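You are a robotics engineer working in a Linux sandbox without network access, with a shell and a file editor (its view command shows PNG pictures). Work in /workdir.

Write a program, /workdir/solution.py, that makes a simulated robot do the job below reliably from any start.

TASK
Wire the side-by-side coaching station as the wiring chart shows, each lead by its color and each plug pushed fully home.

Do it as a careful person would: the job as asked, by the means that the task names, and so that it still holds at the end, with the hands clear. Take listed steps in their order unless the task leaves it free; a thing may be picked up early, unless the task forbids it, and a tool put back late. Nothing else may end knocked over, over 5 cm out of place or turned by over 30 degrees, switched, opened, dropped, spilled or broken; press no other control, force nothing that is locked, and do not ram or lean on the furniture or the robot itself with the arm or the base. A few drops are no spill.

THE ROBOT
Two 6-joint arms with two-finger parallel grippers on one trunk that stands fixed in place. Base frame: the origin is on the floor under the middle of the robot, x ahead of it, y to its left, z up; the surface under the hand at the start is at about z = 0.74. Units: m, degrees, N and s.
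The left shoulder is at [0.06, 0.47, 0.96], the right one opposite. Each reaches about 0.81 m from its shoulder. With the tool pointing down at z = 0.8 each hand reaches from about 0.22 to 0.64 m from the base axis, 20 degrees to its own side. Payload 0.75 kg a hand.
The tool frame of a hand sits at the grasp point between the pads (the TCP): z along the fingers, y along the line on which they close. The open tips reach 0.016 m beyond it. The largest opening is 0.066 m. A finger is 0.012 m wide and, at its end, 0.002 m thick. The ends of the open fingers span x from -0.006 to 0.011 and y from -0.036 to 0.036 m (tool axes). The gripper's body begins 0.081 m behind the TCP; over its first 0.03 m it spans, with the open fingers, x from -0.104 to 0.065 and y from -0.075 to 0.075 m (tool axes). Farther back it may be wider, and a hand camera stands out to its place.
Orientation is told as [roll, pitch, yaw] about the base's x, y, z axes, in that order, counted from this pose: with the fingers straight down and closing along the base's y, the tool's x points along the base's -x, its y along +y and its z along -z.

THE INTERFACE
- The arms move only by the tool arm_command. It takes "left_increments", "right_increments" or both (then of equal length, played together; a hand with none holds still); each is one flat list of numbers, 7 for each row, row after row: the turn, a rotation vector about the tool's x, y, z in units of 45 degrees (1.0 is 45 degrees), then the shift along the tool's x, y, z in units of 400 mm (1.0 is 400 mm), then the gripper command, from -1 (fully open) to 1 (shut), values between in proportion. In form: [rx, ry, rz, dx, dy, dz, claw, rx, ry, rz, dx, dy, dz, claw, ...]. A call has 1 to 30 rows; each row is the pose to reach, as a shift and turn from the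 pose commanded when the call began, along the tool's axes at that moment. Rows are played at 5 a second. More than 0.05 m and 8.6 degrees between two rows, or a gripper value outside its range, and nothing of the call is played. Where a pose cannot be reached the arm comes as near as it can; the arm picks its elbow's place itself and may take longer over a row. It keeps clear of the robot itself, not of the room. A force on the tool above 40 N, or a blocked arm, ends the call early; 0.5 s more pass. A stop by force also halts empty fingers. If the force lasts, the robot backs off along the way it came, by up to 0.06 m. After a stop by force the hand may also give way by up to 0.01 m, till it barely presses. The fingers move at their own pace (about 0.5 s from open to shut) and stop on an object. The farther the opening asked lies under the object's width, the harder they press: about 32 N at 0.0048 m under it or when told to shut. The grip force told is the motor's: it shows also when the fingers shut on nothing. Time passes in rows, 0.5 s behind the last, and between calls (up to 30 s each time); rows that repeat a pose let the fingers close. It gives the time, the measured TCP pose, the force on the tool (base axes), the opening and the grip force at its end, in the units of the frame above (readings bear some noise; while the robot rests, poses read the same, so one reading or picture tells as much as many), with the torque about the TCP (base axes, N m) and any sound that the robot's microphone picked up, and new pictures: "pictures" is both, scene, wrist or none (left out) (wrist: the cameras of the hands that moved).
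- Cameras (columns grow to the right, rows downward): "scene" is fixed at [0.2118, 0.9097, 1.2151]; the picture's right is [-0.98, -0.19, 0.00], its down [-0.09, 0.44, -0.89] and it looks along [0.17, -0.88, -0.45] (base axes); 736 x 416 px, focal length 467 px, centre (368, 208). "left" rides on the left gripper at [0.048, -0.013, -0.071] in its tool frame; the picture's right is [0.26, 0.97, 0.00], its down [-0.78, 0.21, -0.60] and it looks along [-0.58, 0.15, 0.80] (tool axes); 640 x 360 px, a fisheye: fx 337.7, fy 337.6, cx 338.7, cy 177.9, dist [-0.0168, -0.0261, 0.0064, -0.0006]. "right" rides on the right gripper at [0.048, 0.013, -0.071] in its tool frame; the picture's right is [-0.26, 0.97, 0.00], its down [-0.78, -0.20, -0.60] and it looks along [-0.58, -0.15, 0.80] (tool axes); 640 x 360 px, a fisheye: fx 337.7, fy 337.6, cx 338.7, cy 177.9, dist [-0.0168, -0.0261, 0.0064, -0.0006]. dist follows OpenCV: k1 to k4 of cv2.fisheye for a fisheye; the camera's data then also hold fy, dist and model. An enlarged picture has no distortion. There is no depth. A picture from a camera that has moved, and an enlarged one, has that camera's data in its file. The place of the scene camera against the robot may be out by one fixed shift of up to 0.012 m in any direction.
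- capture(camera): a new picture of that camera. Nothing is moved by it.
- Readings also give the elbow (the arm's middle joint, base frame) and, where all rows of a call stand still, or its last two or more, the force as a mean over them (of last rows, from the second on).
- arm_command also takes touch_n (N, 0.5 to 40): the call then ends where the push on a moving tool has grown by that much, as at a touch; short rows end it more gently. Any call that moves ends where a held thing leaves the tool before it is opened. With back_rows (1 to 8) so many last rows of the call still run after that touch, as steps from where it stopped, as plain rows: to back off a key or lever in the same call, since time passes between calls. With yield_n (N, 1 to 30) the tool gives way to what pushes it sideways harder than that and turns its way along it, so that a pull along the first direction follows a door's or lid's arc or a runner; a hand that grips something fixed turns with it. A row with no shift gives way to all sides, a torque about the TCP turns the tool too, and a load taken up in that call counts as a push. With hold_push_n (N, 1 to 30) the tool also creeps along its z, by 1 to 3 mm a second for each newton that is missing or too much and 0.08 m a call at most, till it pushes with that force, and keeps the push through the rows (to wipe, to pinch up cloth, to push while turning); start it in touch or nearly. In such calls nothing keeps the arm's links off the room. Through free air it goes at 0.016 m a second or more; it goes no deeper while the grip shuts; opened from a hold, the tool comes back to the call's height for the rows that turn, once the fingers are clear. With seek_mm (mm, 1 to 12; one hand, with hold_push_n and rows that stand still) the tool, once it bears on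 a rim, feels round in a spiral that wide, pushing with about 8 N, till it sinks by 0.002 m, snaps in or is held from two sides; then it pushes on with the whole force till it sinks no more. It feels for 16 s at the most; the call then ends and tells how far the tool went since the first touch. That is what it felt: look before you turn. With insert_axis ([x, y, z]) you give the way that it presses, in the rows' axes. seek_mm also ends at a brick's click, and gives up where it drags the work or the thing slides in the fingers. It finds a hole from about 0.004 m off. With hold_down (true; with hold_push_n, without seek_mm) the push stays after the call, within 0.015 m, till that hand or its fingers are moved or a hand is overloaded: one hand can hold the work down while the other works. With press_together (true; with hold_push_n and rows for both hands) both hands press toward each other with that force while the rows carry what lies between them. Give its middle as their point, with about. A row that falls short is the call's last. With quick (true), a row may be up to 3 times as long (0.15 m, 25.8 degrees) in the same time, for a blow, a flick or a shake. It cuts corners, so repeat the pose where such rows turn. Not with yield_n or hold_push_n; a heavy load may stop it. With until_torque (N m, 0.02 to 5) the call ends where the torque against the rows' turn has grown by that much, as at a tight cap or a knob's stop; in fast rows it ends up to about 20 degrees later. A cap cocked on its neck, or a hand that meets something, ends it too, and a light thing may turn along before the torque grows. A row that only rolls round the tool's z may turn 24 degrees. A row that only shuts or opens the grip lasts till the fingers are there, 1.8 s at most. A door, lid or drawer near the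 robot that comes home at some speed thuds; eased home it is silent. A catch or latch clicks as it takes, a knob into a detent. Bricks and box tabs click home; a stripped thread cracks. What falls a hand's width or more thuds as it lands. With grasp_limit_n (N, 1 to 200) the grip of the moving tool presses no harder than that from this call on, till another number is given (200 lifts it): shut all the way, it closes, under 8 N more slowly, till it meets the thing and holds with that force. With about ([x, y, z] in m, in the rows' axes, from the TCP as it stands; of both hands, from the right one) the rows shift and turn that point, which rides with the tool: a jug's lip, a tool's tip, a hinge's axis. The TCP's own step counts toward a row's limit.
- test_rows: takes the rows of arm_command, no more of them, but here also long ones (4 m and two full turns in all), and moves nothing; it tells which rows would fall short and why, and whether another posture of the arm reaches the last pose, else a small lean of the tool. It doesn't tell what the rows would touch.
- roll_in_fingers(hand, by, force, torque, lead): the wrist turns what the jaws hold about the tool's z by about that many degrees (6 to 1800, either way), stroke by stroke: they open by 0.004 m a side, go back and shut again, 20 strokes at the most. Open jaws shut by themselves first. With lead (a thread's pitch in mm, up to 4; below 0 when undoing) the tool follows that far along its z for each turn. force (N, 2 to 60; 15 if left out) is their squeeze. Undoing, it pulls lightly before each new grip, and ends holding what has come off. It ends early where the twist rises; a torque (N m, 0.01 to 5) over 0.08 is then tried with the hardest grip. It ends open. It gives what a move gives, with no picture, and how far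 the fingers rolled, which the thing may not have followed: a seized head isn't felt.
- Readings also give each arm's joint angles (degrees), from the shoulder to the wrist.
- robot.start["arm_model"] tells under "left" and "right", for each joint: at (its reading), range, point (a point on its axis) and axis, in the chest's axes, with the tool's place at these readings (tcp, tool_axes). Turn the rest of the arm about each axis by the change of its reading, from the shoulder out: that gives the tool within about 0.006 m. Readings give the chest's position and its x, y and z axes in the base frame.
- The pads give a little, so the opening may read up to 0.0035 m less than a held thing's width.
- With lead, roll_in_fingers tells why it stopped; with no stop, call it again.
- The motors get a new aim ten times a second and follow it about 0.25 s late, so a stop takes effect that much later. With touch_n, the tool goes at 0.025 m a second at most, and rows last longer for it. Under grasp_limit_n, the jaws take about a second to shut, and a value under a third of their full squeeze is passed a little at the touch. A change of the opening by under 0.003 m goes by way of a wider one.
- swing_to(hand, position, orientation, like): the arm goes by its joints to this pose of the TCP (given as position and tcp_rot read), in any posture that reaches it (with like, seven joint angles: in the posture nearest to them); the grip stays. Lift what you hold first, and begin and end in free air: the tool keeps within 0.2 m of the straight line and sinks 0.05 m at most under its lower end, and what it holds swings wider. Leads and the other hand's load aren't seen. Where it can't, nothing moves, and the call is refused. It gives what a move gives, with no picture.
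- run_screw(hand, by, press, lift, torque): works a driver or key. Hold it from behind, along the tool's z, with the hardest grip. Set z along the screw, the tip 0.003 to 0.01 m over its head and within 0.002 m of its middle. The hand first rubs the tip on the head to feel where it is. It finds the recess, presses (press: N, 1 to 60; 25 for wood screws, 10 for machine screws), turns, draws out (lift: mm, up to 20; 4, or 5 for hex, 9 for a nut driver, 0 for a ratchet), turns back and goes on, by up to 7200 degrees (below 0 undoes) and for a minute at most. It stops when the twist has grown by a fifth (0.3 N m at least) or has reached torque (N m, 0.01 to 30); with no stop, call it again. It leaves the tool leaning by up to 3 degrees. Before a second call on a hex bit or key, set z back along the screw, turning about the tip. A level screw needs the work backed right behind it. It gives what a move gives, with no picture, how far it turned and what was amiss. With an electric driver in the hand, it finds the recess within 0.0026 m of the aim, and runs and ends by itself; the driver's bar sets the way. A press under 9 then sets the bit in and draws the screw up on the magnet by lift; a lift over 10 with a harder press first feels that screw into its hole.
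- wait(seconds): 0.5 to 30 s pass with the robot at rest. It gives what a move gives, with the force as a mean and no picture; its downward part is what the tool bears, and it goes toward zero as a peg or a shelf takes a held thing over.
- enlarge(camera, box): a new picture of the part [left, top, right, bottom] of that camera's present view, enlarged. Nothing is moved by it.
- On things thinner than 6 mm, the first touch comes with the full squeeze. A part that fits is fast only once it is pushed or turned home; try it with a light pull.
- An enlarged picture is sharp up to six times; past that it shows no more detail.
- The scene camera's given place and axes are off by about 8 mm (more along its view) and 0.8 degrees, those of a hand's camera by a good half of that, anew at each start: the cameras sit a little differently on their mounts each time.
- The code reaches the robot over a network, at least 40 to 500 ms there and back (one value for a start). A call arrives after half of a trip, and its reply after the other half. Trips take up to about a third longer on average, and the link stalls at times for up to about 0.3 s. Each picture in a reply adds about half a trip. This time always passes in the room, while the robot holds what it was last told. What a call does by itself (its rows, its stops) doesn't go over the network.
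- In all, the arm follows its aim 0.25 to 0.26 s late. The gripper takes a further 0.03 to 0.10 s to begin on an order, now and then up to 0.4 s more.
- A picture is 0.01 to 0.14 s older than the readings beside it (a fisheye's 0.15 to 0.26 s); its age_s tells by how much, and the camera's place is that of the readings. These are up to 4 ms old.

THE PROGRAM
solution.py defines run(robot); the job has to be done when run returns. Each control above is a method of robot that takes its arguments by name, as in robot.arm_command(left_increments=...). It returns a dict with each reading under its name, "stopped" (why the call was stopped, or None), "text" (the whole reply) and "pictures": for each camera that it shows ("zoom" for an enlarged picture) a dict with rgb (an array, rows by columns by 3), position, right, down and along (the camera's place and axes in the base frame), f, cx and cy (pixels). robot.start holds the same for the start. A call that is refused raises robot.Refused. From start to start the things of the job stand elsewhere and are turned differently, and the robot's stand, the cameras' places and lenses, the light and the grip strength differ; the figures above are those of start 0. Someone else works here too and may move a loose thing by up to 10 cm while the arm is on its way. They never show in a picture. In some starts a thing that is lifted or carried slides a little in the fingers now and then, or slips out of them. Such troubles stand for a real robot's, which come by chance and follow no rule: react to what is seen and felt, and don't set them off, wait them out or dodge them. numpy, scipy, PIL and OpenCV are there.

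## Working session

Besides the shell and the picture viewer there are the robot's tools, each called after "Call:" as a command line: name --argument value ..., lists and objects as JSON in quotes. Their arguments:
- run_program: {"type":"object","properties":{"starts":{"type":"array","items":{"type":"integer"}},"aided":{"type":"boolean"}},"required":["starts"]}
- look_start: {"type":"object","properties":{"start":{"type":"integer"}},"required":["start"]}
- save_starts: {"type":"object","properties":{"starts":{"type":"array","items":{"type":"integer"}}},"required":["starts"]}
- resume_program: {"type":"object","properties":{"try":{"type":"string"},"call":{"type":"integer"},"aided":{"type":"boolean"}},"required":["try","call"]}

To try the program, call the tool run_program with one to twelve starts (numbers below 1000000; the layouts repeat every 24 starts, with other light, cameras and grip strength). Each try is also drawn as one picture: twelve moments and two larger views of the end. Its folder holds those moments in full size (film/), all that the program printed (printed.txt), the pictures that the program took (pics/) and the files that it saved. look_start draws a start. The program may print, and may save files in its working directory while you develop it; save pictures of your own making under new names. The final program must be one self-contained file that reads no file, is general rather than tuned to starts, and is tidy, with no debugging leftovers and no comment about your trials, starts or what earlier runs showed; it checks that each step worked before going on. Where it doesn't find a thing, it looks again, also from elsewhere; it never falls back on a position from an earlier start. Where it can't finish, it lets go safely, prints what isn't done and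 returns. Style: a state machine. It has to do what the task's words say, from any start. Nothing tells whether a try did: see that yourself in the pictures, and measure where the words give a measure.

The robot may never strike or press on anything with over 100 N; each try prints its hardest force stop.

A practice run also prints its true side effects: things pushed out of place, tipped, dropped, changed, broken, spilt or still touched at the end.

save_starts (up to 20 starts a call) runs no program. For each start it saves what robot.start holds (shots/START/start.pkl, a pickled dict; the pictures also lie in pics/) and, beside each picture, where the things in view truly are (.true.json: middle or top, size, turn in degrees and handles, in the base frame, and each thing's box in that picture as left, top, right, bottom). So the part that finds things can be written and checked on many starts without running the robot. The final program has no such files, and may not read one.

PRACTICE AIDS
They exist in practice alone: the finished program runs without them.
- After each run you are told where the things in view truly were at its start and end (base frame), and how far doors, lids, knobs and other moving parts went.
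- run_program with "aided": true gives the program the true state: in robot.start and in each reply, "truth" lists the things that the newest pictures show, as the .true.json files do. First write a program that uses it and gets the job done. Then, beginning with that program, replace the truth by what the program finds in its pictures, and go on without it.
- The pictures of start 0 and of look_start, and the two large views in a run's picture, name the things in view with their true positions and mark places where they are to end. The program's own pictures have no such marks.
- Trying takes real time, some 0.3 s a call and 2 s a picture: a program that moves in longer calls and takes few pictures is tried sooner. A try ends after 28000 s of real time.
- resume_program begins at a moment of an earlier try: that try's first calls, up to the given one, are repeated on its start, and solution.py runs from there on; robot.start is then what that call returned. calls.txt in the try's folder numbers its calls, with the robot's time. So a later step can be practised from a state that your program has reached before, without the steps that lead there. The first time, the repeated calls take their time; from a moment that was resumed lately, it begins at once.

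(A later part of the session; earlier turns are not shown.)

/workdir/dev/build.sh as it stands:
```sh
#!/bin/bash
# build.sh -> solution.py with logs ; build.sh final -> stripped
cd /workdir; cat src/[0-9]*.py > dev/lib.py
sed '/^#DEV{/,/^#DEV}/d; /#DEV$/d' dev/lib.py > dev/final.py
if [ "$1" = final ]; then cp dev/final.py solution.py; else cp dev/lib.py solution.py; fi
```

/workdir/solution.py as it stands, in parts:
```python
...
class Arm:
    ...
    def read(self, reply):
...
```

View /workdir/runs/027_start111/film.png

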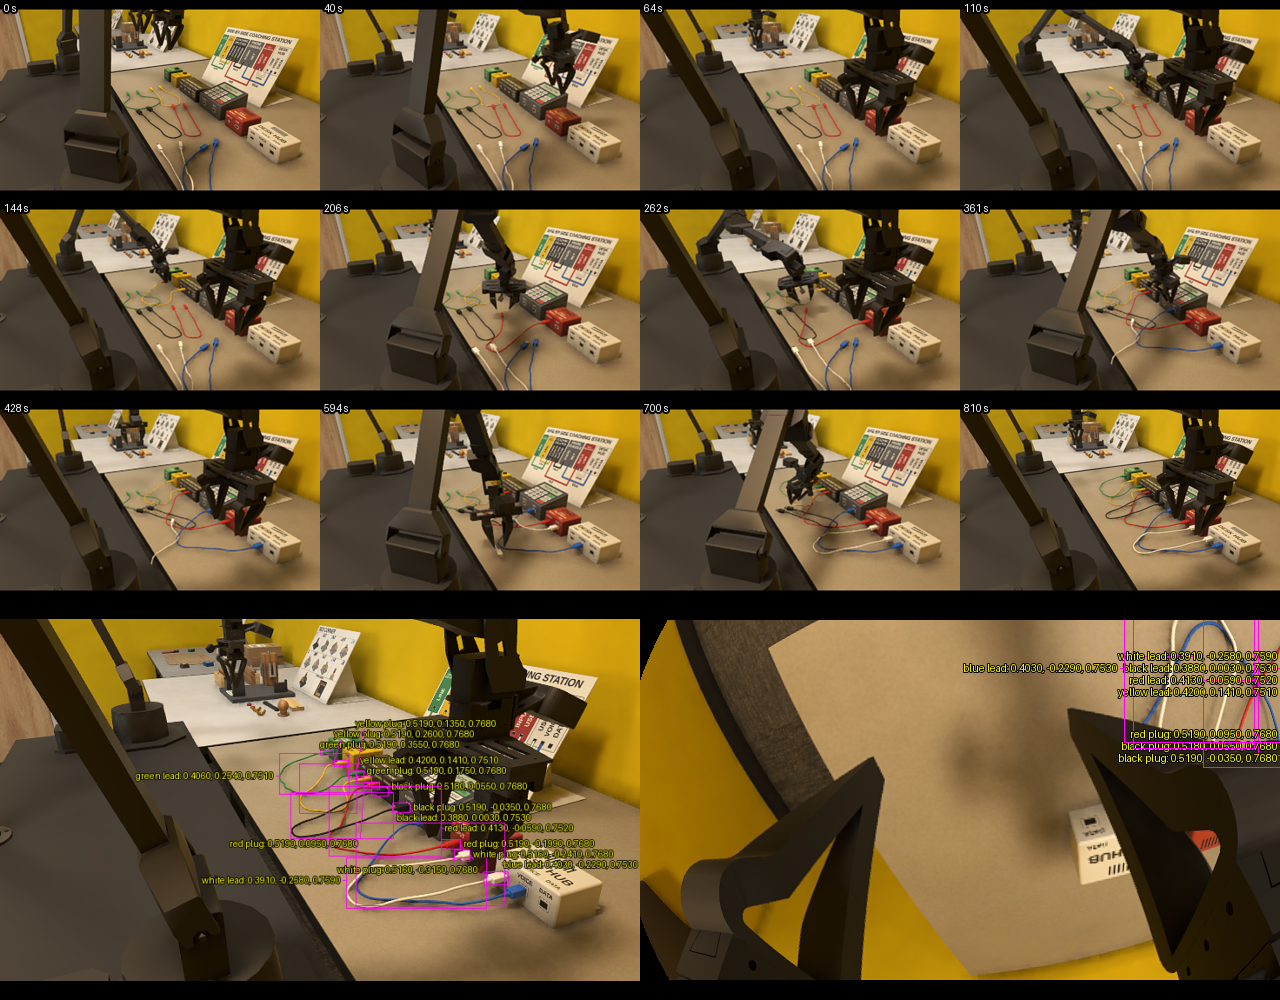

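```bash
cd /workdir/dev; ./build.sh final; python lint.py; wc ../solution.py; grep -nE "DEV|note\(|mark\(|truth|open\(|pickle|imwrite|\.save|start [0-9]|run [0-9]|layout" ../solution.py; sed -n 1,520p ../solution.py
```

```text
undefined colour top
undefined sides top
undefined y top
unused []
2120 lines; over 120: 54 max 146
  2119  13409 108824 ../solution.py
163:    points = rounded_box((0.2, right, 0), (depth, left, DEVICE_HEIGHT), 4.8)
172:DEVICE_HEIGHT = 58.5
174:DEVICES = [device("green", 333.3, 398.7, 85), device("yellow", 238.3, 303.8, 85), device("black", 43.6, 208.4, 80),
559:        found = Match(view, [part.at(frame.inv) for part in DEVICES], frame, (3, 9), 12).search(sigma, 3000)[0]
562:        edges, sockets = view.edge_clues(DEVICES, 3, reach), socket_clues(view, 1.5 * reach)
576:    pose = Match(view, DEVICES, Pose(p=(520, 0, TABLE_HEIGHT)), (6, 20), 20).search(spread((0.3, 0.3, 7), (60, 60, 3)), 6000)[0]
577:    pose = Match(view, DEVICES, pose, (4, 10), 12).search(spread((0.5, 0.5, 2), (12, 20, 5)), 2000)[0]
589:BEHIND_DEVICES = Pose(turn(30 * DEG * Y), (262, 0, 177))
1216:        view.built = view.cover(DEVICES, 2.0)
1247:            view.built = view.cover(DEVICES, 2.0)
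1488:        for part in DEVICES:
1490:            boxes += [[low, (*high[:2], (2 * DEVICE_HEIGHT + high[2]) / 3)], [low + 30 * X, high + 10 * Z]]
1710:            guess = BEHIND_DEVICES.shifted(y * Y)
"""Wires the side-by-side coaching station.

Lengths are in mm and angles in radians. The station's frame has its origin on the table under the
devices' common front face: x points into the sockets, y to the left and z up.
"""
from collections import Counter
from dataclasses import dataclass, replace
from functools import cached_property, lru_cache
from itertools import combinations, product

import cv2
import numpy as np
from scipy import ndimage
from scipy.spatial.transform import Rotation

DEG = np.pi / 180
X, Y, Z = np.eye(3)


# ---------------------------------------------------------------- geometry

def unit(v):
    return v / np.maximum(np.linalg.norm(v, axis=-1, keepdims=True), 1e-12)


def turn(rotvec):
    return Rotation.from_rotvec(rotvec).as_matrix()


def rotvec(matrix):
    return Rotation.from_matrix(matrix).as_rotvec()


def wrap(angle):
    return (angle + np.pi) % (2 * np.pi) - np.pi


def grid(xs, ys, zs):
    return np.array(list(product(xs, ys, zs)), float)


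class Pose:
    """A rigid transform: pose(points) maps points, a @ b chains two."""

    def __init__(self, R=np.eye(3), p=(0, 0, 0)):
        self.R, self.p = np.array(R, float), np.array(p, float)

    def __call__(self, points):
        return np.asarray(points) @ self.R.T + self.p

    def __matmul__(self, other):
        return Pose(self.R @ other.R, self(other.p))

    @property
    def inv(self):
        return Pose(self.R.T, -self.p @ self.R)

    @property
    def heading(self):
        return np.arctan2(self.R[1, 0], self.R[0, 0])

    def shifted(self, shift):
        return Pose(self.R, self.p + shift)

    def moved(self, step):
        """This pose after a step (turn, shift) along its own axes."""
        return self @ Pose(turn(step[:3]), step[3:])

    def step_to(self, other):
        return np.r_[rotvec(self.R.T @ other.R), (other.p - self.p) @ self.R]


def spread(turns, shifts):
    """Standard deviations of a step, from degrees and millimetres."""
    return np.r_[np.broadcast_to(turns, 3) * DEG, np.broadcast_to(shifts, 3)]


def rounded_box(low, high, radius=0.0):
    """Points whose convex hull is a box with rounded edges."""
    low, high = np.array(low, float), np.array(high, float)
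    signs = grid(*[(-1, 1)] * 3)[:, None]
    bulge = unit(grid(*[(0, 0.45, 1)] * 3)[1:]) if radius else np.zeros((1, 3))
    return ((low + high) / 2 + signs * ((high - low) / 2 - radius + radius * bulge)).reshape(-1, 3)


def lathe(*rings):
    """Points on rings (x, radius) round the x axis."""
    a = np.linspace(0, 2 * np.pi, 36, endpoint=False)
    return np.vstack([np.c_[np.full_like(a, x), r * np.cos(a), r * np.sin(a)] for x, r in rings])


# ---------------------------------------------------------------- what the things look like

@dataclass
class Part:
    """A convex piece of one colour."""
    colour: str
    points: np.ndarray

    def at(self, pose):
        return Part(self.colour, pose(self.points))


@dataclass(frozen=True)
class Socket:
    name: str
    y: float
    width: float
    height: float
    face: float = 0.25  # brightness of the face round it, as a share of its rim's

    @property
    def centre(self):
        return np.array([0.0, self.y, SOCKET_HEIGHT])


@dataclass(frozen=True)
class Shape:
    """A plug: its body lies behind x = 0, with the boot behind that, and its metal tip ahead."""
    width: float
    height: float
    tip: tuple  # length, width, height
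    round: bool = False

    def fits(self, socket):
        return 0 < socket.width - self.tip[1] < 2 and 0 < socket.height - self.tip[2] < 2

    @lru_cache(maxsize=None)
    def parts(self, colour):
        length, radius = self.tip[0], self.width / 2
        boot = lathe((-BODY_LENGTH, 4.0), (-BODY_LENGTH - BOOT_LENGTH, 2.7))
        if self.round:
            pin = self.tip[1] / 2
            body = lathe((-BODY_LENGTH, radius - 0.5), (1 - BODY_LENGTH, radius), (0, radius))
            tip = lathe((0, pin), *[(length - pin + pin * np.sin(a), pin * np.cos(a)) for a in (0, 0.6, 1.3)])
        else:
            body = rounded_box((-BODY_LENGTH, -radius, -self.height / 2), (0, radius, self.height / 2), 1.7)
            face = grid((0,), (-0.5, 0.5), (-0.5, 0.5)) * self.tip
            tip = np.vstack([face, face + (length - 1.5) * X, face - np.sign(face) * 0.8 * Z + length * X])
        return [Part(colour, body), Part(colour, boot), Part("metal", tip)]

    @cached_property
    def creases(self):
        """Places along the body's edges, each with the normals of the two faces that meet there."""
        middle, half = -BODY_LENGTH / 2 * X, np.array([BODY_LENGTH, self.width, self.height]) / 2 - 0.4
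        if self.round:
            return np.array([(middle + (end + out) * half, end, out) for end in (-X, X) for out in lathe((0, 1))[::2]])
        edges = [(a, b, abs(np.cross(a, b))) for a, b in combinations((X, Y, Z, -X, -Y, -Z), 2)]
        return np.array([(middle + (a + b) * half + k * along, a, b) for a, b, along in edges
                         for k in np.arange(1.5 - along @ half, along @ half - 1, 2)])


class Cord(Shape):
    """A short piece of cable, which is found and gripped like a plug's body."""
    creases = np.zeros((0, 3, 3))

    def parts(self, colour):
        return [Part(colour, lathe((-BODY_LENGTH, self.width / 2), (0, self.width / 2)))]


def device(colour, right, left, depth, desk=0.0):
    """A box on the table; `desk` is the height of a sloping top at its back."""
    points = rounded_box((0.2, right, 0), (depth, left, DEVICE_HEIGHT), 4.8)
    if desk:
        sides = (right + 1, left - 1)
        points = np.vstack([points, grid((1.2,), sides, (60,)), grid((depth - 1,), sides, (desk,))])
    return Part(colour, points)


TABLE_HEIGHT = 740.0
TABLE_EDGE = -265.0  # about where the table ends toward the robot
DEVICE_HEIGHT = 58.5
SOCKET_HEIGHT = 28.2
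DEVICES = [device("green", 333.3, 398.7, 85), device("yellow", 238.3, 303.8, 85), device("black", 43.6, 208.4, 80),
           device("black", -134, 16, 120.4, 89.5), device("red", -254, -164, 80), device("white", -406.7, -281.3, 80.5)]
SOCKETS = [
    Socket("trainee amplifier LINE", 366, 4.5, 4.5),
    Socket("coach amplifier LINE", 271, 4.5, 4.5),
    Socket("splitter TRAINEE", 186, 4.5, 4.5),
    Socket("splitter COACH", 146, 4.5, 4.5),
    Socket("splitter RECORD", 106, 4.5, 4.5),
    Socket("splitter PHONE", 66, 13.1, 9.2),
    Socket("console AUDIO", -24, 13.1, 9.2),
    Socket("console NET", -94, 13.1, 9.2),
    Socket("recorder INPUT", -188, 4.5, 4.5),
    Socket("recorder USB", -230, 13.4, 5.8),
    Socket("hub USB", -304, 13.4, 5.8, 1.0),
    Socket("hub VOICE", -344, 13.1, 9.2, 1.0),
    Socket("hub DATA", -384, 13.1, 9.2, 1.0),
]

BODY_LENGTH = 26.0
BOOT_LENGTH = 10.0
JACK = Shape(12, 12, (14, 3.5, 3.5), round=True)
MODULAR = Shape(15, 13, (13, 11.7, 8))
USB = Shape(16, 10, (9, 12, 4.5))
CORD = Cord(4, 4, (0, 0, 0), round=True)
CORD_LENGTH = 450.0
SHAPES = {"green": JACK, "yellow": JACK, "red": JACK, "black": MODULAR, "blue": MODULAR, "white": USB}

# One finger of the shut hand, in the tool's axes.
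FINGER = np.vstack([grid((-1.5, 8.5), (0, 1.5), (16,)), grid((-21.7, 20.3), (5.7, 26.2), (-40,))])
KNUCKLE = np.vstack([grid((-15, 17), (3.9, 19), (-22,)), grid((-20, 32), (5.2, 30), (-35,)), grid((-26, 35), (6.7, 34), (-50,))])
CARRIAGE = grid((-20, 20), (6, 38), (-52, -75))
# The rest of the hand: its rail, the camera behind, the box ahead and the wrist.
HAND = [grid((-22, 30), (-58, 58), (-74, -102)), grid((43, 67), (-27, 27), (-64, -90)),
        grid((-104, -45), (-23, 23), (-100, -150)), grid((-30, 30), (-35, 35), (-100, -230))]


def fingers(gap, *pieces):
    return [Part("black", (piece + gap / 2 * Y) * (1, side, 1)) for piece in pieces for side in (-1, 1)]


# ---------------------------------------------------------------- pictures

# The mix of red, green and blue that is high on each colour once the table is made grey.
COLOUR_MIX = {"green": (-1, 1, 0), "red": (1, -1, 0), "yellow": (0.3, 0.5, -0.8), "blue": (-0.6, 0, 0.6),
              "black": (-0.4, -0.4, 0), "white": (0, 0.3, 0.7), "metal": (0, 0.4, 0.6)}


def ramp(value, low, high):
    return np.clip((value - low) / (high - low), 0, 1)


def sample(image, uv, outside=0.0):
    """The image's values at pixel places of any array shape."""
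    flat = np.asarray(uv, np.float32).reshape(-1, 2) - 0.5
    rows = np.resize(flat, (len(flat) // 1024 + 1, 1024, 2))
    values = cv2.remap(image, rows, None, cv2.INTER_LINEAR, borderValue=(outside,) * 4)
    return values.reshape(-1, *image.shape[2:])[:len(flat)].reshape(uv.shape[:-1] + image.shape[2:])


def doubled(u, v):
    """Vectors at twice the angle of these, which makes opposite ones alike."""
    return np.stack([u * u - v * v, 2 * u * v], axis=-1)


def colour_map(image, colour):
    """How much (0 to 1) each pixel of an image, in which the table reads 1, is of that colour."""
    r, g, b = np.moveaxis(np.log(image + 0.05), -1, 0)
    if colour == "green":
        return ramp(g - r, 0.2, 0.5) * ramp(g - b, -0.15, 0.05)
    if colour == "red":
        return ramp(r - g, 0.3, 0.6)
    if colour == "yellow":
        return ramp(g - b, 0.3, 0.65) * ramp(abs(r - g - 0.1), 0.45, 0.3) * ramp(r, -0.7, -0.4)
    if colour == "blue":
        return ramp(b - r, 0.6, 1.0) * ramp(b - g, 0.1, 0.3)
    plain = ramp(abs(r - g + 0.05), 0.45, 0.25)
    if colour == "black":
        return ramp(r, -0.28, -0.62) * plain * ramp(b - r, 0.95, 0.65)
    return ramp(b, 0.1, 0.35) * ramp(g, -0.1, 0.1) * plain * ramp(b - r, 0.85, 0.6)


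def remembered(method):
    """Has a view's method work out each of its maps only once."""
    def recall(view, key):
        if (method, key) not in view.maps:
            view.maps[method, key] = method(view, key)
        return view.maps[method, key]
    return recall


class View:
    """An undistorted picture with its camera's pose. `hidden` marks the robot in it, `built` the devices."""

    def __init__(self, picture, pose):
        self.rgb, self.pose, self.f = picture["rgb"], pose, picture["f"]
        self.centre = np.array([picture["cx"], picture["cy"]])
        self.hidden = self.built = np.zeros(self.rgb.shape[:2], np.uint8)
        self.maps = {}

    @cached_property
    def bare(self):
        """The pixels that may show the bare table."""
        r, g, b = np.moveaxis(cv2.blur(self.rgb, (3, 3)) + np.float32(1), -1, 0)
        return (r > 1.05 * g) & (r < 1.45 * g) & (b > 0.5 * g) & (b < 0.92 * g) & (g > 60) & (self.hidden | self.built == 0)

    @cached_property
    def image(self):
        """The picture divided by the table's colour."""
        table = np.median(self.rgb[self.bare][::7], axis=0) if self.bare.sum() > 3000 else (165, 140, 100)
        return self.rgb / np.float32(table)

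    @cached_property
    def even(self):
        """The image with the light on the table evened out."""
        light = self.image[..., 0]
        table = np.float32(self.bare & (light > 0.55) & (abs(self.image[..., 2] - light) < 0.15 * light))
        total, count = (abs(cv2.stackBlur(layer, (121, 121))) + 0.01 for layer in (light * table, table))
        return cv2.GaussianBlur(self.image, (0, 0), 0.7) * (count / total)[..., None]

    @remembered
    def slopes(self, blur):
        """How steeply the shade changes at each pixel, and which way: as a unit vector at twice that angle."""
        shade = cv2.GaussianBlur(np.log(self.image + 0.15), (0, 0), blur)
        dx, dy = cv2.Sobel(shade, -1, 1, 0) / 8, cv2.Sobel(shade, -1, 0, 1) / 8
        ways = doubled(dx, dy).sum(axis=2)
        return np.linalg.norm(ways, axis=2) ** 0.5, unit(ways)

    @remembered
    def crisp_edges(self, width):
        strength, way = self.slopes(1.2)
        crisp = np.maximum(strength - cv2.GaussianBlur(strength, (0, 0), 2.5) - 0.3 * np.median(strength), 0) * (self.hidden == 0)
        return cv2.GaussianBlur(way * (crisp / (crisp + 0.012))[..., None], (0, 0), width) * (width + 0.5)

    @cached_property
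    def soft_edges(self):
        strength, way = self.slopes(1.2)
        return cv2.GaussianBlur(way * ((self.hidden == 0) * strength ** 2 / (strength ** 2 + 0.0004))[..., None], (0, 0), 1.5)

    @remembered
    def likeness(self, colour):
        return np.float32(colour_map(self.even, colour))

    @remembered
    def tone(self, colour):
        """A map that steps up into a thing of that colour, in light and in shade."""
        if colour == "white":
            return 0.4 * self.likeness(colour) + 1.5 * np.log(np.minimum(self.even[..., 2], 1.5 * self.even[..., 0]) + 0.05)
        if colour == "black":
            return 0.4 * self.likeness(colour) - 0.9 * np.log(self.even[..., 0] + 0.05)
        return self.likeness(colour)

    def project(self, points):
        local = self.pose.inv(points)
        return local[..., :2] / np.maximum(local[..., 2:], 1.0) * self.f + self.centre

    def pixels_per_mm(self, points):
        return self.f / np.maximum(self.pose.inv(points)[..., 2], 1.0)

    def apart(self, first, second):
        """How far apart two points seem from here."""
        return np.linalg.norm(self.project(first) - self.project(second)) / self.pixels_per_mm(first)

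    def shows(self, points):
        return sample(self.hidden, self.project(points), 255) == 0

    def shows_well(self, points):
        """Which of these places on the table are in plain sight, near enough and not seen too flat."""
        detail = self.pixels_per_mm(points) * unit(self.pose.p - points)[..., 2]
        return (sample(self.hidden | self.built, self.project(points), 255) == 0) & (detail > 0.85)

    def hull(self, points):
        """Indices of the points that form the convex outline, and their pixel places."""
        uv = self.project(points)
        order = cv2.convexHull(uv.astype(np.float32), returnPoints=False).ravel()
        return order, uv[order]

    def cover(self, parts, margin):
        """A mask of what the parts cover, and `margin` mm round it."""
        mask = np.zeros_like(self.hidden)
        for part in parts:
            if self.pose.inv(part.points)[:, 2].max() > 1.0:
                corners = np.int32(np.clip(self.hull(part.points)[1], -30000, 30000))
                width = 2 * margin * self.pixels_per_mm(part.points).min()
                cv2.fillConvexPoly(mask, corners, 255)
                cv2.polylines(mask, [corners], True, 255, int(np.clip(width, 1, 200)))
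        return mask

    def on_level(self, uv, height):
        """The points at this height above the table that show at these pixels."""
        rays = np.c_[(uv - self.centre) / self.f, np.ones(len(uv))] @ self.pose.R.T
        return self.pose.p + rays * (height - self.pose.p[2]) / np.minimum(rays[:, 2:], -1e-3)

    def outline(self, parts, spacing):
        """For each part, its visible outline: points, and outward normals in the picture."""
        hulls = [self.hull(part.points) for part in parts]
        sides = [unit(np.roll(uv, -1, axis=0) - uv)[:, ::-1] * (1, -1) for _, uv in hulls]
        distances = [np.linalg.norm(part.points.mean(axis=0) - self.pose.p) for part in parts]
        for i, (part, (order, _)) in enumerate(zip(parts, hulls)):
            corners = part.points[np.r_[order, order[0]]]
            if self.pose.inv(corners)[:, 2].min() < 5.0:
                continue
            scale = self.pixels_per_mm(corners.mean(axis=0))
            run = np.r_[0, np.cumsum(np.linalg.norm(np.diff(self.project(corners), axis=0), axis=1))]
            marks = np.arange(0.5 * spacing * scale, run[-1], spacing * scale)
            points = np.stack([np.interp(marks, run, corners[:, k]) for k in range(3)], axis=1)
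            normals = sides[i][np.searchsorted(run, marks) - 1]
            keep = self.shows(points)
            for j, (_, uv) in enumerate(hulls):
                if j != i and (distances[j] < distances[i] or "metal" not in (part.colour, parts[j].colour)):
                    beyond = self.project(points) @ sides[j].T - np.sum(uv * sides[j], axis=1)
                    keep &= beyond.max(axis=1) > 0.3 * scale
            if keep.any():
                yield part.colour, points[keep], normals[keep]

    def planes(self, uv, normals):
        """The planes through the camera that show as lines through uv with these normals."""
        tilt = -np.sum((uv - self.centre) * normals, axis=1) / self.f
        across = unit(np.c_[normals, tilt]) @ self.pose.R.T
        return np.c_[across, across @ self.pose.p]

    def edge_clues(self, parts, spacing, reach):
        """Rows (point, plane, weight): each outline point lies in the plane of the edge found by it."""
        clues = [np.zeros((0, 8))]
        for colour, points, normals in self.outline(parts, spacing):
            span = max(reach * self.pixels_per_mm(points).mean(), 2.5)
            step = max(0.5, span / 20)
            offsets = np.arange(-np.ceil(span / step) - 4, np.ceil(span / step) + 5) * step
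            uv = self.project(points)
            lines = uv[:, None] + offsets[:, None] * normals[:, None]
            beside = normals[:, None, ::-1] * (1, -1)
            strips = np.mean([sample(self.image, lines + k * beside) for k in (-2, -1, 0, 1, 2)], axis=0)
            slope = -ndimage.gaussian_filter1d(strips @ COLOUR_MIX[colour], 1.5, axis=1, order=1)
            if colour == "metal":
                slope = abs(slope)
            slope *= 1 - ndimage.maximum_filter1d(sample(self.hidden, lines, 255), 9, axis=1) / 255
            slope /= strips.mean(axis=(1, 2))[:, None] + 0.2
            crest = (slope >= np.roll(slope, 1, 1)) & (slope > np.roll(slope, -1, 1)) & (abs(offsets) <= span)
            score = np.sqrt(np.maximum(slope, 0)) * crest * np.exp(-0.7 * (offsets / span) ** 2)
            rows, best = np.arange(len(uv)), np.clip(score.argmax(axis=1), 1, len(offsets) - 2)
            before, peak, after = (slope[rows, best + k] for k in (-1, 0, 1))
            found = offsets[best] + step * 0.5 * (after - before) / np.maximum(2 * peak - before - after, 1e-6)
            weight = ramp(peak, 0.005, 0.025) * crest[rows, best]
            found = np.where(weight > 0, found, 0)
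            clues.append(np.c_[points, self.planes(uv + found[:, None] * normals, normals), weight])
        return np.vstack(clues)


def misfit(clues):
    return np.sum(clues[:, :3] * clues[:, 3:6], axis=1) - clues[:, 6]


def solve_pose(clues, pose, prior, sigma, noise):
    """Moves a thing, whose points the clues give at `pose`, onto their planes: (pose, covariance)."""
    local, across = pose.inv(clues[:, :3]), clues[:, 3:6]
    for loose in (4, 2, 1, 1, 1):
        miss = np.sum(pose(local) * across, axis=1) - clues[:, 6]
        weight = clues[:, 7] / (1 + (miss / (2 * noise * loose)) ** 2) ** 2 / (3 * noise) ** 2
        slopes = np.c_[np.cross(local, across @ pose.R), across @ pose.R]
        covariance = np.linalg.inv(slopes.T * weight @ slopes + np.diag(sigma ** -2))
        pose = pose.moved(covariance @ (pose.step_to(prior) / sigma ** 2 - slopes.T @ (weight * miss)))
    return pose, covariance


class Match:
    """Scores steps from a pose: each part's colour inside its outline and not outside, and edges along it."""

    def __init__(self, view, parts, pose, depths, spacing):
        self.view, self.pose, self.colours = view, pose, []
        points, normals = [np.zeros((0, 3))], [np.zeros((0, 2))]
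        for colour, rim, across in view.outline([part.at(pose) for part in parts], spacing):
            points.append(rim)
            normals.append(across)
            if colour != "metal":
                out = view.planes(view.project(rim), across)[:, :3]
                inner, outer = (pose.inv(np.vstack([rim + side * d * out for d in depths])) for side in (-1, 1))
                self.colours.append((colour, inner, outer))
        self.rim, self.ways, self.layers = pose.inv(np.vstack(points)), doubled(*np.vstack(normals).T), len(depths)
        self.edges = view.crisp_edges(int(np.clip(0.6 * depths[0] * view.pixels_per_mm(pose.p), 1, 8)))
        self.full_marks = 2 * max(len(self.rim), 12)

    def contrast(self, colour, inner, outer):
        return sample(self.view.likeness(colour), inner) - sample(self.view.likeness(colour), outer)

    def marks(self, pixels):
        total = np.sum(np.minimum(np.sum(sample(self.edges, pixels(self.rim)) * self.ways, axis=2), 1), axis=1)
        for colour, *pair in self.colours:
            inner, outer = map(pixels, pair)
            seen = sample(self.view.hidden, inner, 255) | sample(self.view.hidden, outer, 255) == 0
            total += np.sum(self.contrast(colour, inner, outer) * seen, axis=1) / self.layers
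        return total

    def scores(self, steps):
        turns = np.swapaxes(turn(steps[:, :3]), 1, 2)
        return self.marks(lambda points: self.view.project(self.pose(points @ turns + steps[:, None, 3:]))) / self.full_marks

    def search(self, sigma, tries, shrinks=(0.4, 0.3, 0.2, 0.12, 0.07, 0.04), leash=0.0):
        """The best pose that a narrowing random search finds, and its score. A step of one sigma costs `leash`."""
        def rated(steps):
            return self.scores(steps) - leash * np.linalg.norm(steps / (sigma + 1e-9), axis=1)

        random = np.random.default_rng(0)
        steps = random.normal(size=(tries, 6)) * sigma
        for shrink in shrinks:
            best = steps[np.argsort(-rated(steps))[:10]]
            near = np.repeat(best, max(tries // 80, 6), axis=0)
            steps = np.vstack([best, near + random.normal(size=near.shape) * sigma * shrink])
        scores = rated(steps)
        return self.pose.moved(steps[scores.argmax()]), scores.max()


def fit_pose(views, parts, pose, prior, sigma, reaches, spacing):
    """Fits a thing's outline to the edges in the views: (pose, covariance, share of outline found)."""
    for reach in reaches:
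        placed = [part.at(pose) for part in parts]
        clues = np.vstack([view.edge_clues(placed, spacing, reach) for view in views])
        pose, covariance = solve_pose(clues, pose, prior, sigma, reach / 6)
    found = np.sum(np.minimum(2 * clues[:, 7], 1) * (abs(misfit(clues)) < reach / 2))
    return pose, covariance, found / max(len(clues), 10)


# ---------------------------------------------------------------- finding the station

def socket_pattern(socket, step):
    """A socket seen from the front: dark hole, grey bevel, pale rim, thin dark line, face."""
    half = np.array([socket.width, socket.height]) / 2
    y, z = np.meshgrid(*(np.arange(-n, n + 1) * step for n in np.ceil((half + 4.5) / step)))
    if socket.width == socket.height:
        out = np.hypot(y, z) - half[0]
    else:
        out = np.maximum(abs(y) - half[0], abs(z) - half[1])
    shades = np.interp(out, (-0.2, 0.2, 0.6, 1.0, 2.7, 3.05, 3.4), (0.1, 0.65, 0.65, 1, 1, socket.face / 2, socket.face))
    return cv2.GaussianBlur(shades.astype(np.float32), (0, 0), 1.0)


def peak_of(scores):
    """The highest score and its place, in cells (column, row) from the middle."""
    inner = scores[1:-1, 1:-1]
    row, column = np.add(np.unravel_index(inner.argmax(), inner.shape), 1)
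    trios = np.array([scores[row, column - 1:column + 2], scores[row - 1:row + 2, column]])
    fine = 0.5 * (trios[:, 2] - trios[:, 0]) / np.maximum(2 * trios[:, 1] - trios[:, 0] - trios[:, 2], 1e-6)
    return scores[row, column], (column, row) + np.clip(fine, -1, 1) - (np.array(scores.shape[::-1]) - 1) / 2


def correlation(patch, seen, pattern):
    """The normalised correlation of the pattern with the seen part of the patch, at each shift."""
    def total(image, weights):
        return cv2.matchTemplate(image * seen, weights, cv2.TM_CCORR)
```

```bash
cd /workdir; python -m pyflakes solution.py 2>&1 | head; python -c "
import ast,sys
src=open('solution.py').read(); compile(src,'s','exec'); ns={}; exec(src,ns); print('ok', 'run' in ns)"; grep -n "#" solution.py | grep -v "^[0-9]*:# ---" | cut -c1-190; grep -nE "while " solution.py; cat -s solution.py | diff - solution.py | grep -c '^>' ; awk 'BEGIN{b=0} /^$/{b++; if(b>2) print NR} !/^$/{b=0}' solution.py; cp solution.py dev/final_v9.py; md5sum solution.py
```

```text
python3.13: No module named pyflakes
ok True
110:    face: float = 0.25  # brightness of the face round it, as a share of its rim's
122:    tip: tuple  # length, width, height
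171:TABLE_EDGE = -265.0  # about where the table ends toward the robot
201:# One finger of the shut hand, in the tool's axes.
205:# The rest of the hand: its rail, the camera behind, the box ahead and the wrist.
216:# The mix of red, green and blue that is high on each colour once the table is made grey.
583:# The chart's frame: y to the left and z up its face. It draws the devices as blocks, with a wire under each used socket.
630:    under: frozenset = frozenset()  # the colours of the leads that lie over it
631:    over: frozenset = frozenset()  # the colours of the leads that pass under its cable
1022:JOINT_LAG = np.radians([0.15, 0.5, 0.42, 0.1, 0.2, 0.15])  # how far a joint comes to rest behind its command
1024:PLATE = np.array([(-500, -900, 0), (186, 900, 840)])  # the robot's own plate, in the base frame
1025:MOVED = np.radians([0.15, 0.2, 0.25, 0.3, 0.3, 0.3])  # a joint that turned more than this has broken free
1026:WOUND_UP = np.array([13, 7, 6])  # how far a push that runs to its end leaves the left arm's command from the tool
1262:SLANT = np.radians([2.2, 0, 1.5])  # half of the roll and yaw that a socket's play allows a plug
1263:GRIP_AT = -15.5  # the middle of the pads along a plug
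1264:JAW_ROOM, TIGHT_ROOM = 13.0, 7.0  # how much wider than a plug the fingers open, in the clear and among other things
1265:SHADOW_OR_THING = 0.6  # how much a black patch on the table counts as clutter
1354:    least: float = 40.0  # how far it has to be drawn
1400:        self.failed = []  # plugs as they lay when a try at taking them failed
1401:        self.random, self.whim = np.random.default_rng(0), 0.0  # whim: how much chance varies the choice of grasp
1607:PATIENCE = 16  # setbacks with one lead before it is given up
1610:MOST_PRESSES = 8  # tries at bringing home a plug that stands out of its socket
1611:STUCK_AT = 1.7  # a plug that stands out farther than this is not merely askew
1612:# For the left arm: where along the devices it looks, its camera's heading and dip in degrees, and its distance.
1624:        self.arm = self.arms[1]  # the arm that is over the table; the other is parked
1625:        self.wiring = {}  # socket: colour
1626:        self.confirmed = set()  # sockets whose plug was seen home since a lead was last moved
1627:        self.snapped = set()  # sockets whose plug was heard to snap in
1628:        self.setbacks, self.fetches = Counter(), Counter()  # for each lead
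1629:        self.stalls, self.presses = Counter(), Counter()  # for each socket
1630:        self.last_seen = {colour: [] for colour in SHAPES}  # colour: where its loose plugs were when the lead was last moved, the one taken first
1632:        self.sighted = None  # the colour of a lead that was just seen from close by
1633:        self.held = None  # what is in the fingers, with its pose in the tool's axes
1692:    # States that look round
1743:    # States that take a plug
1776:            self.fetches[self.colour] += 1  # an end that hangs keeps the other one twisted, so it is mostly fetched first
1868:        room = 3 if grasp.roll else TIGHT_ROOM  # a rolled hand gets deep enough only with its fingers close together
1885:        if (self.holding or self.tow) and arm.thickness < plug.shape.width + 2.5:  # a cable may be caught above the shut tips
1934:    # States that plug it in
2035:    # States that check the work
864:    while len(path) < CORD_LENGTH / 5 and blind < 6:
1143:        while True:
84
b688c7491908c80490ace930cdc87f81  solution.py
```

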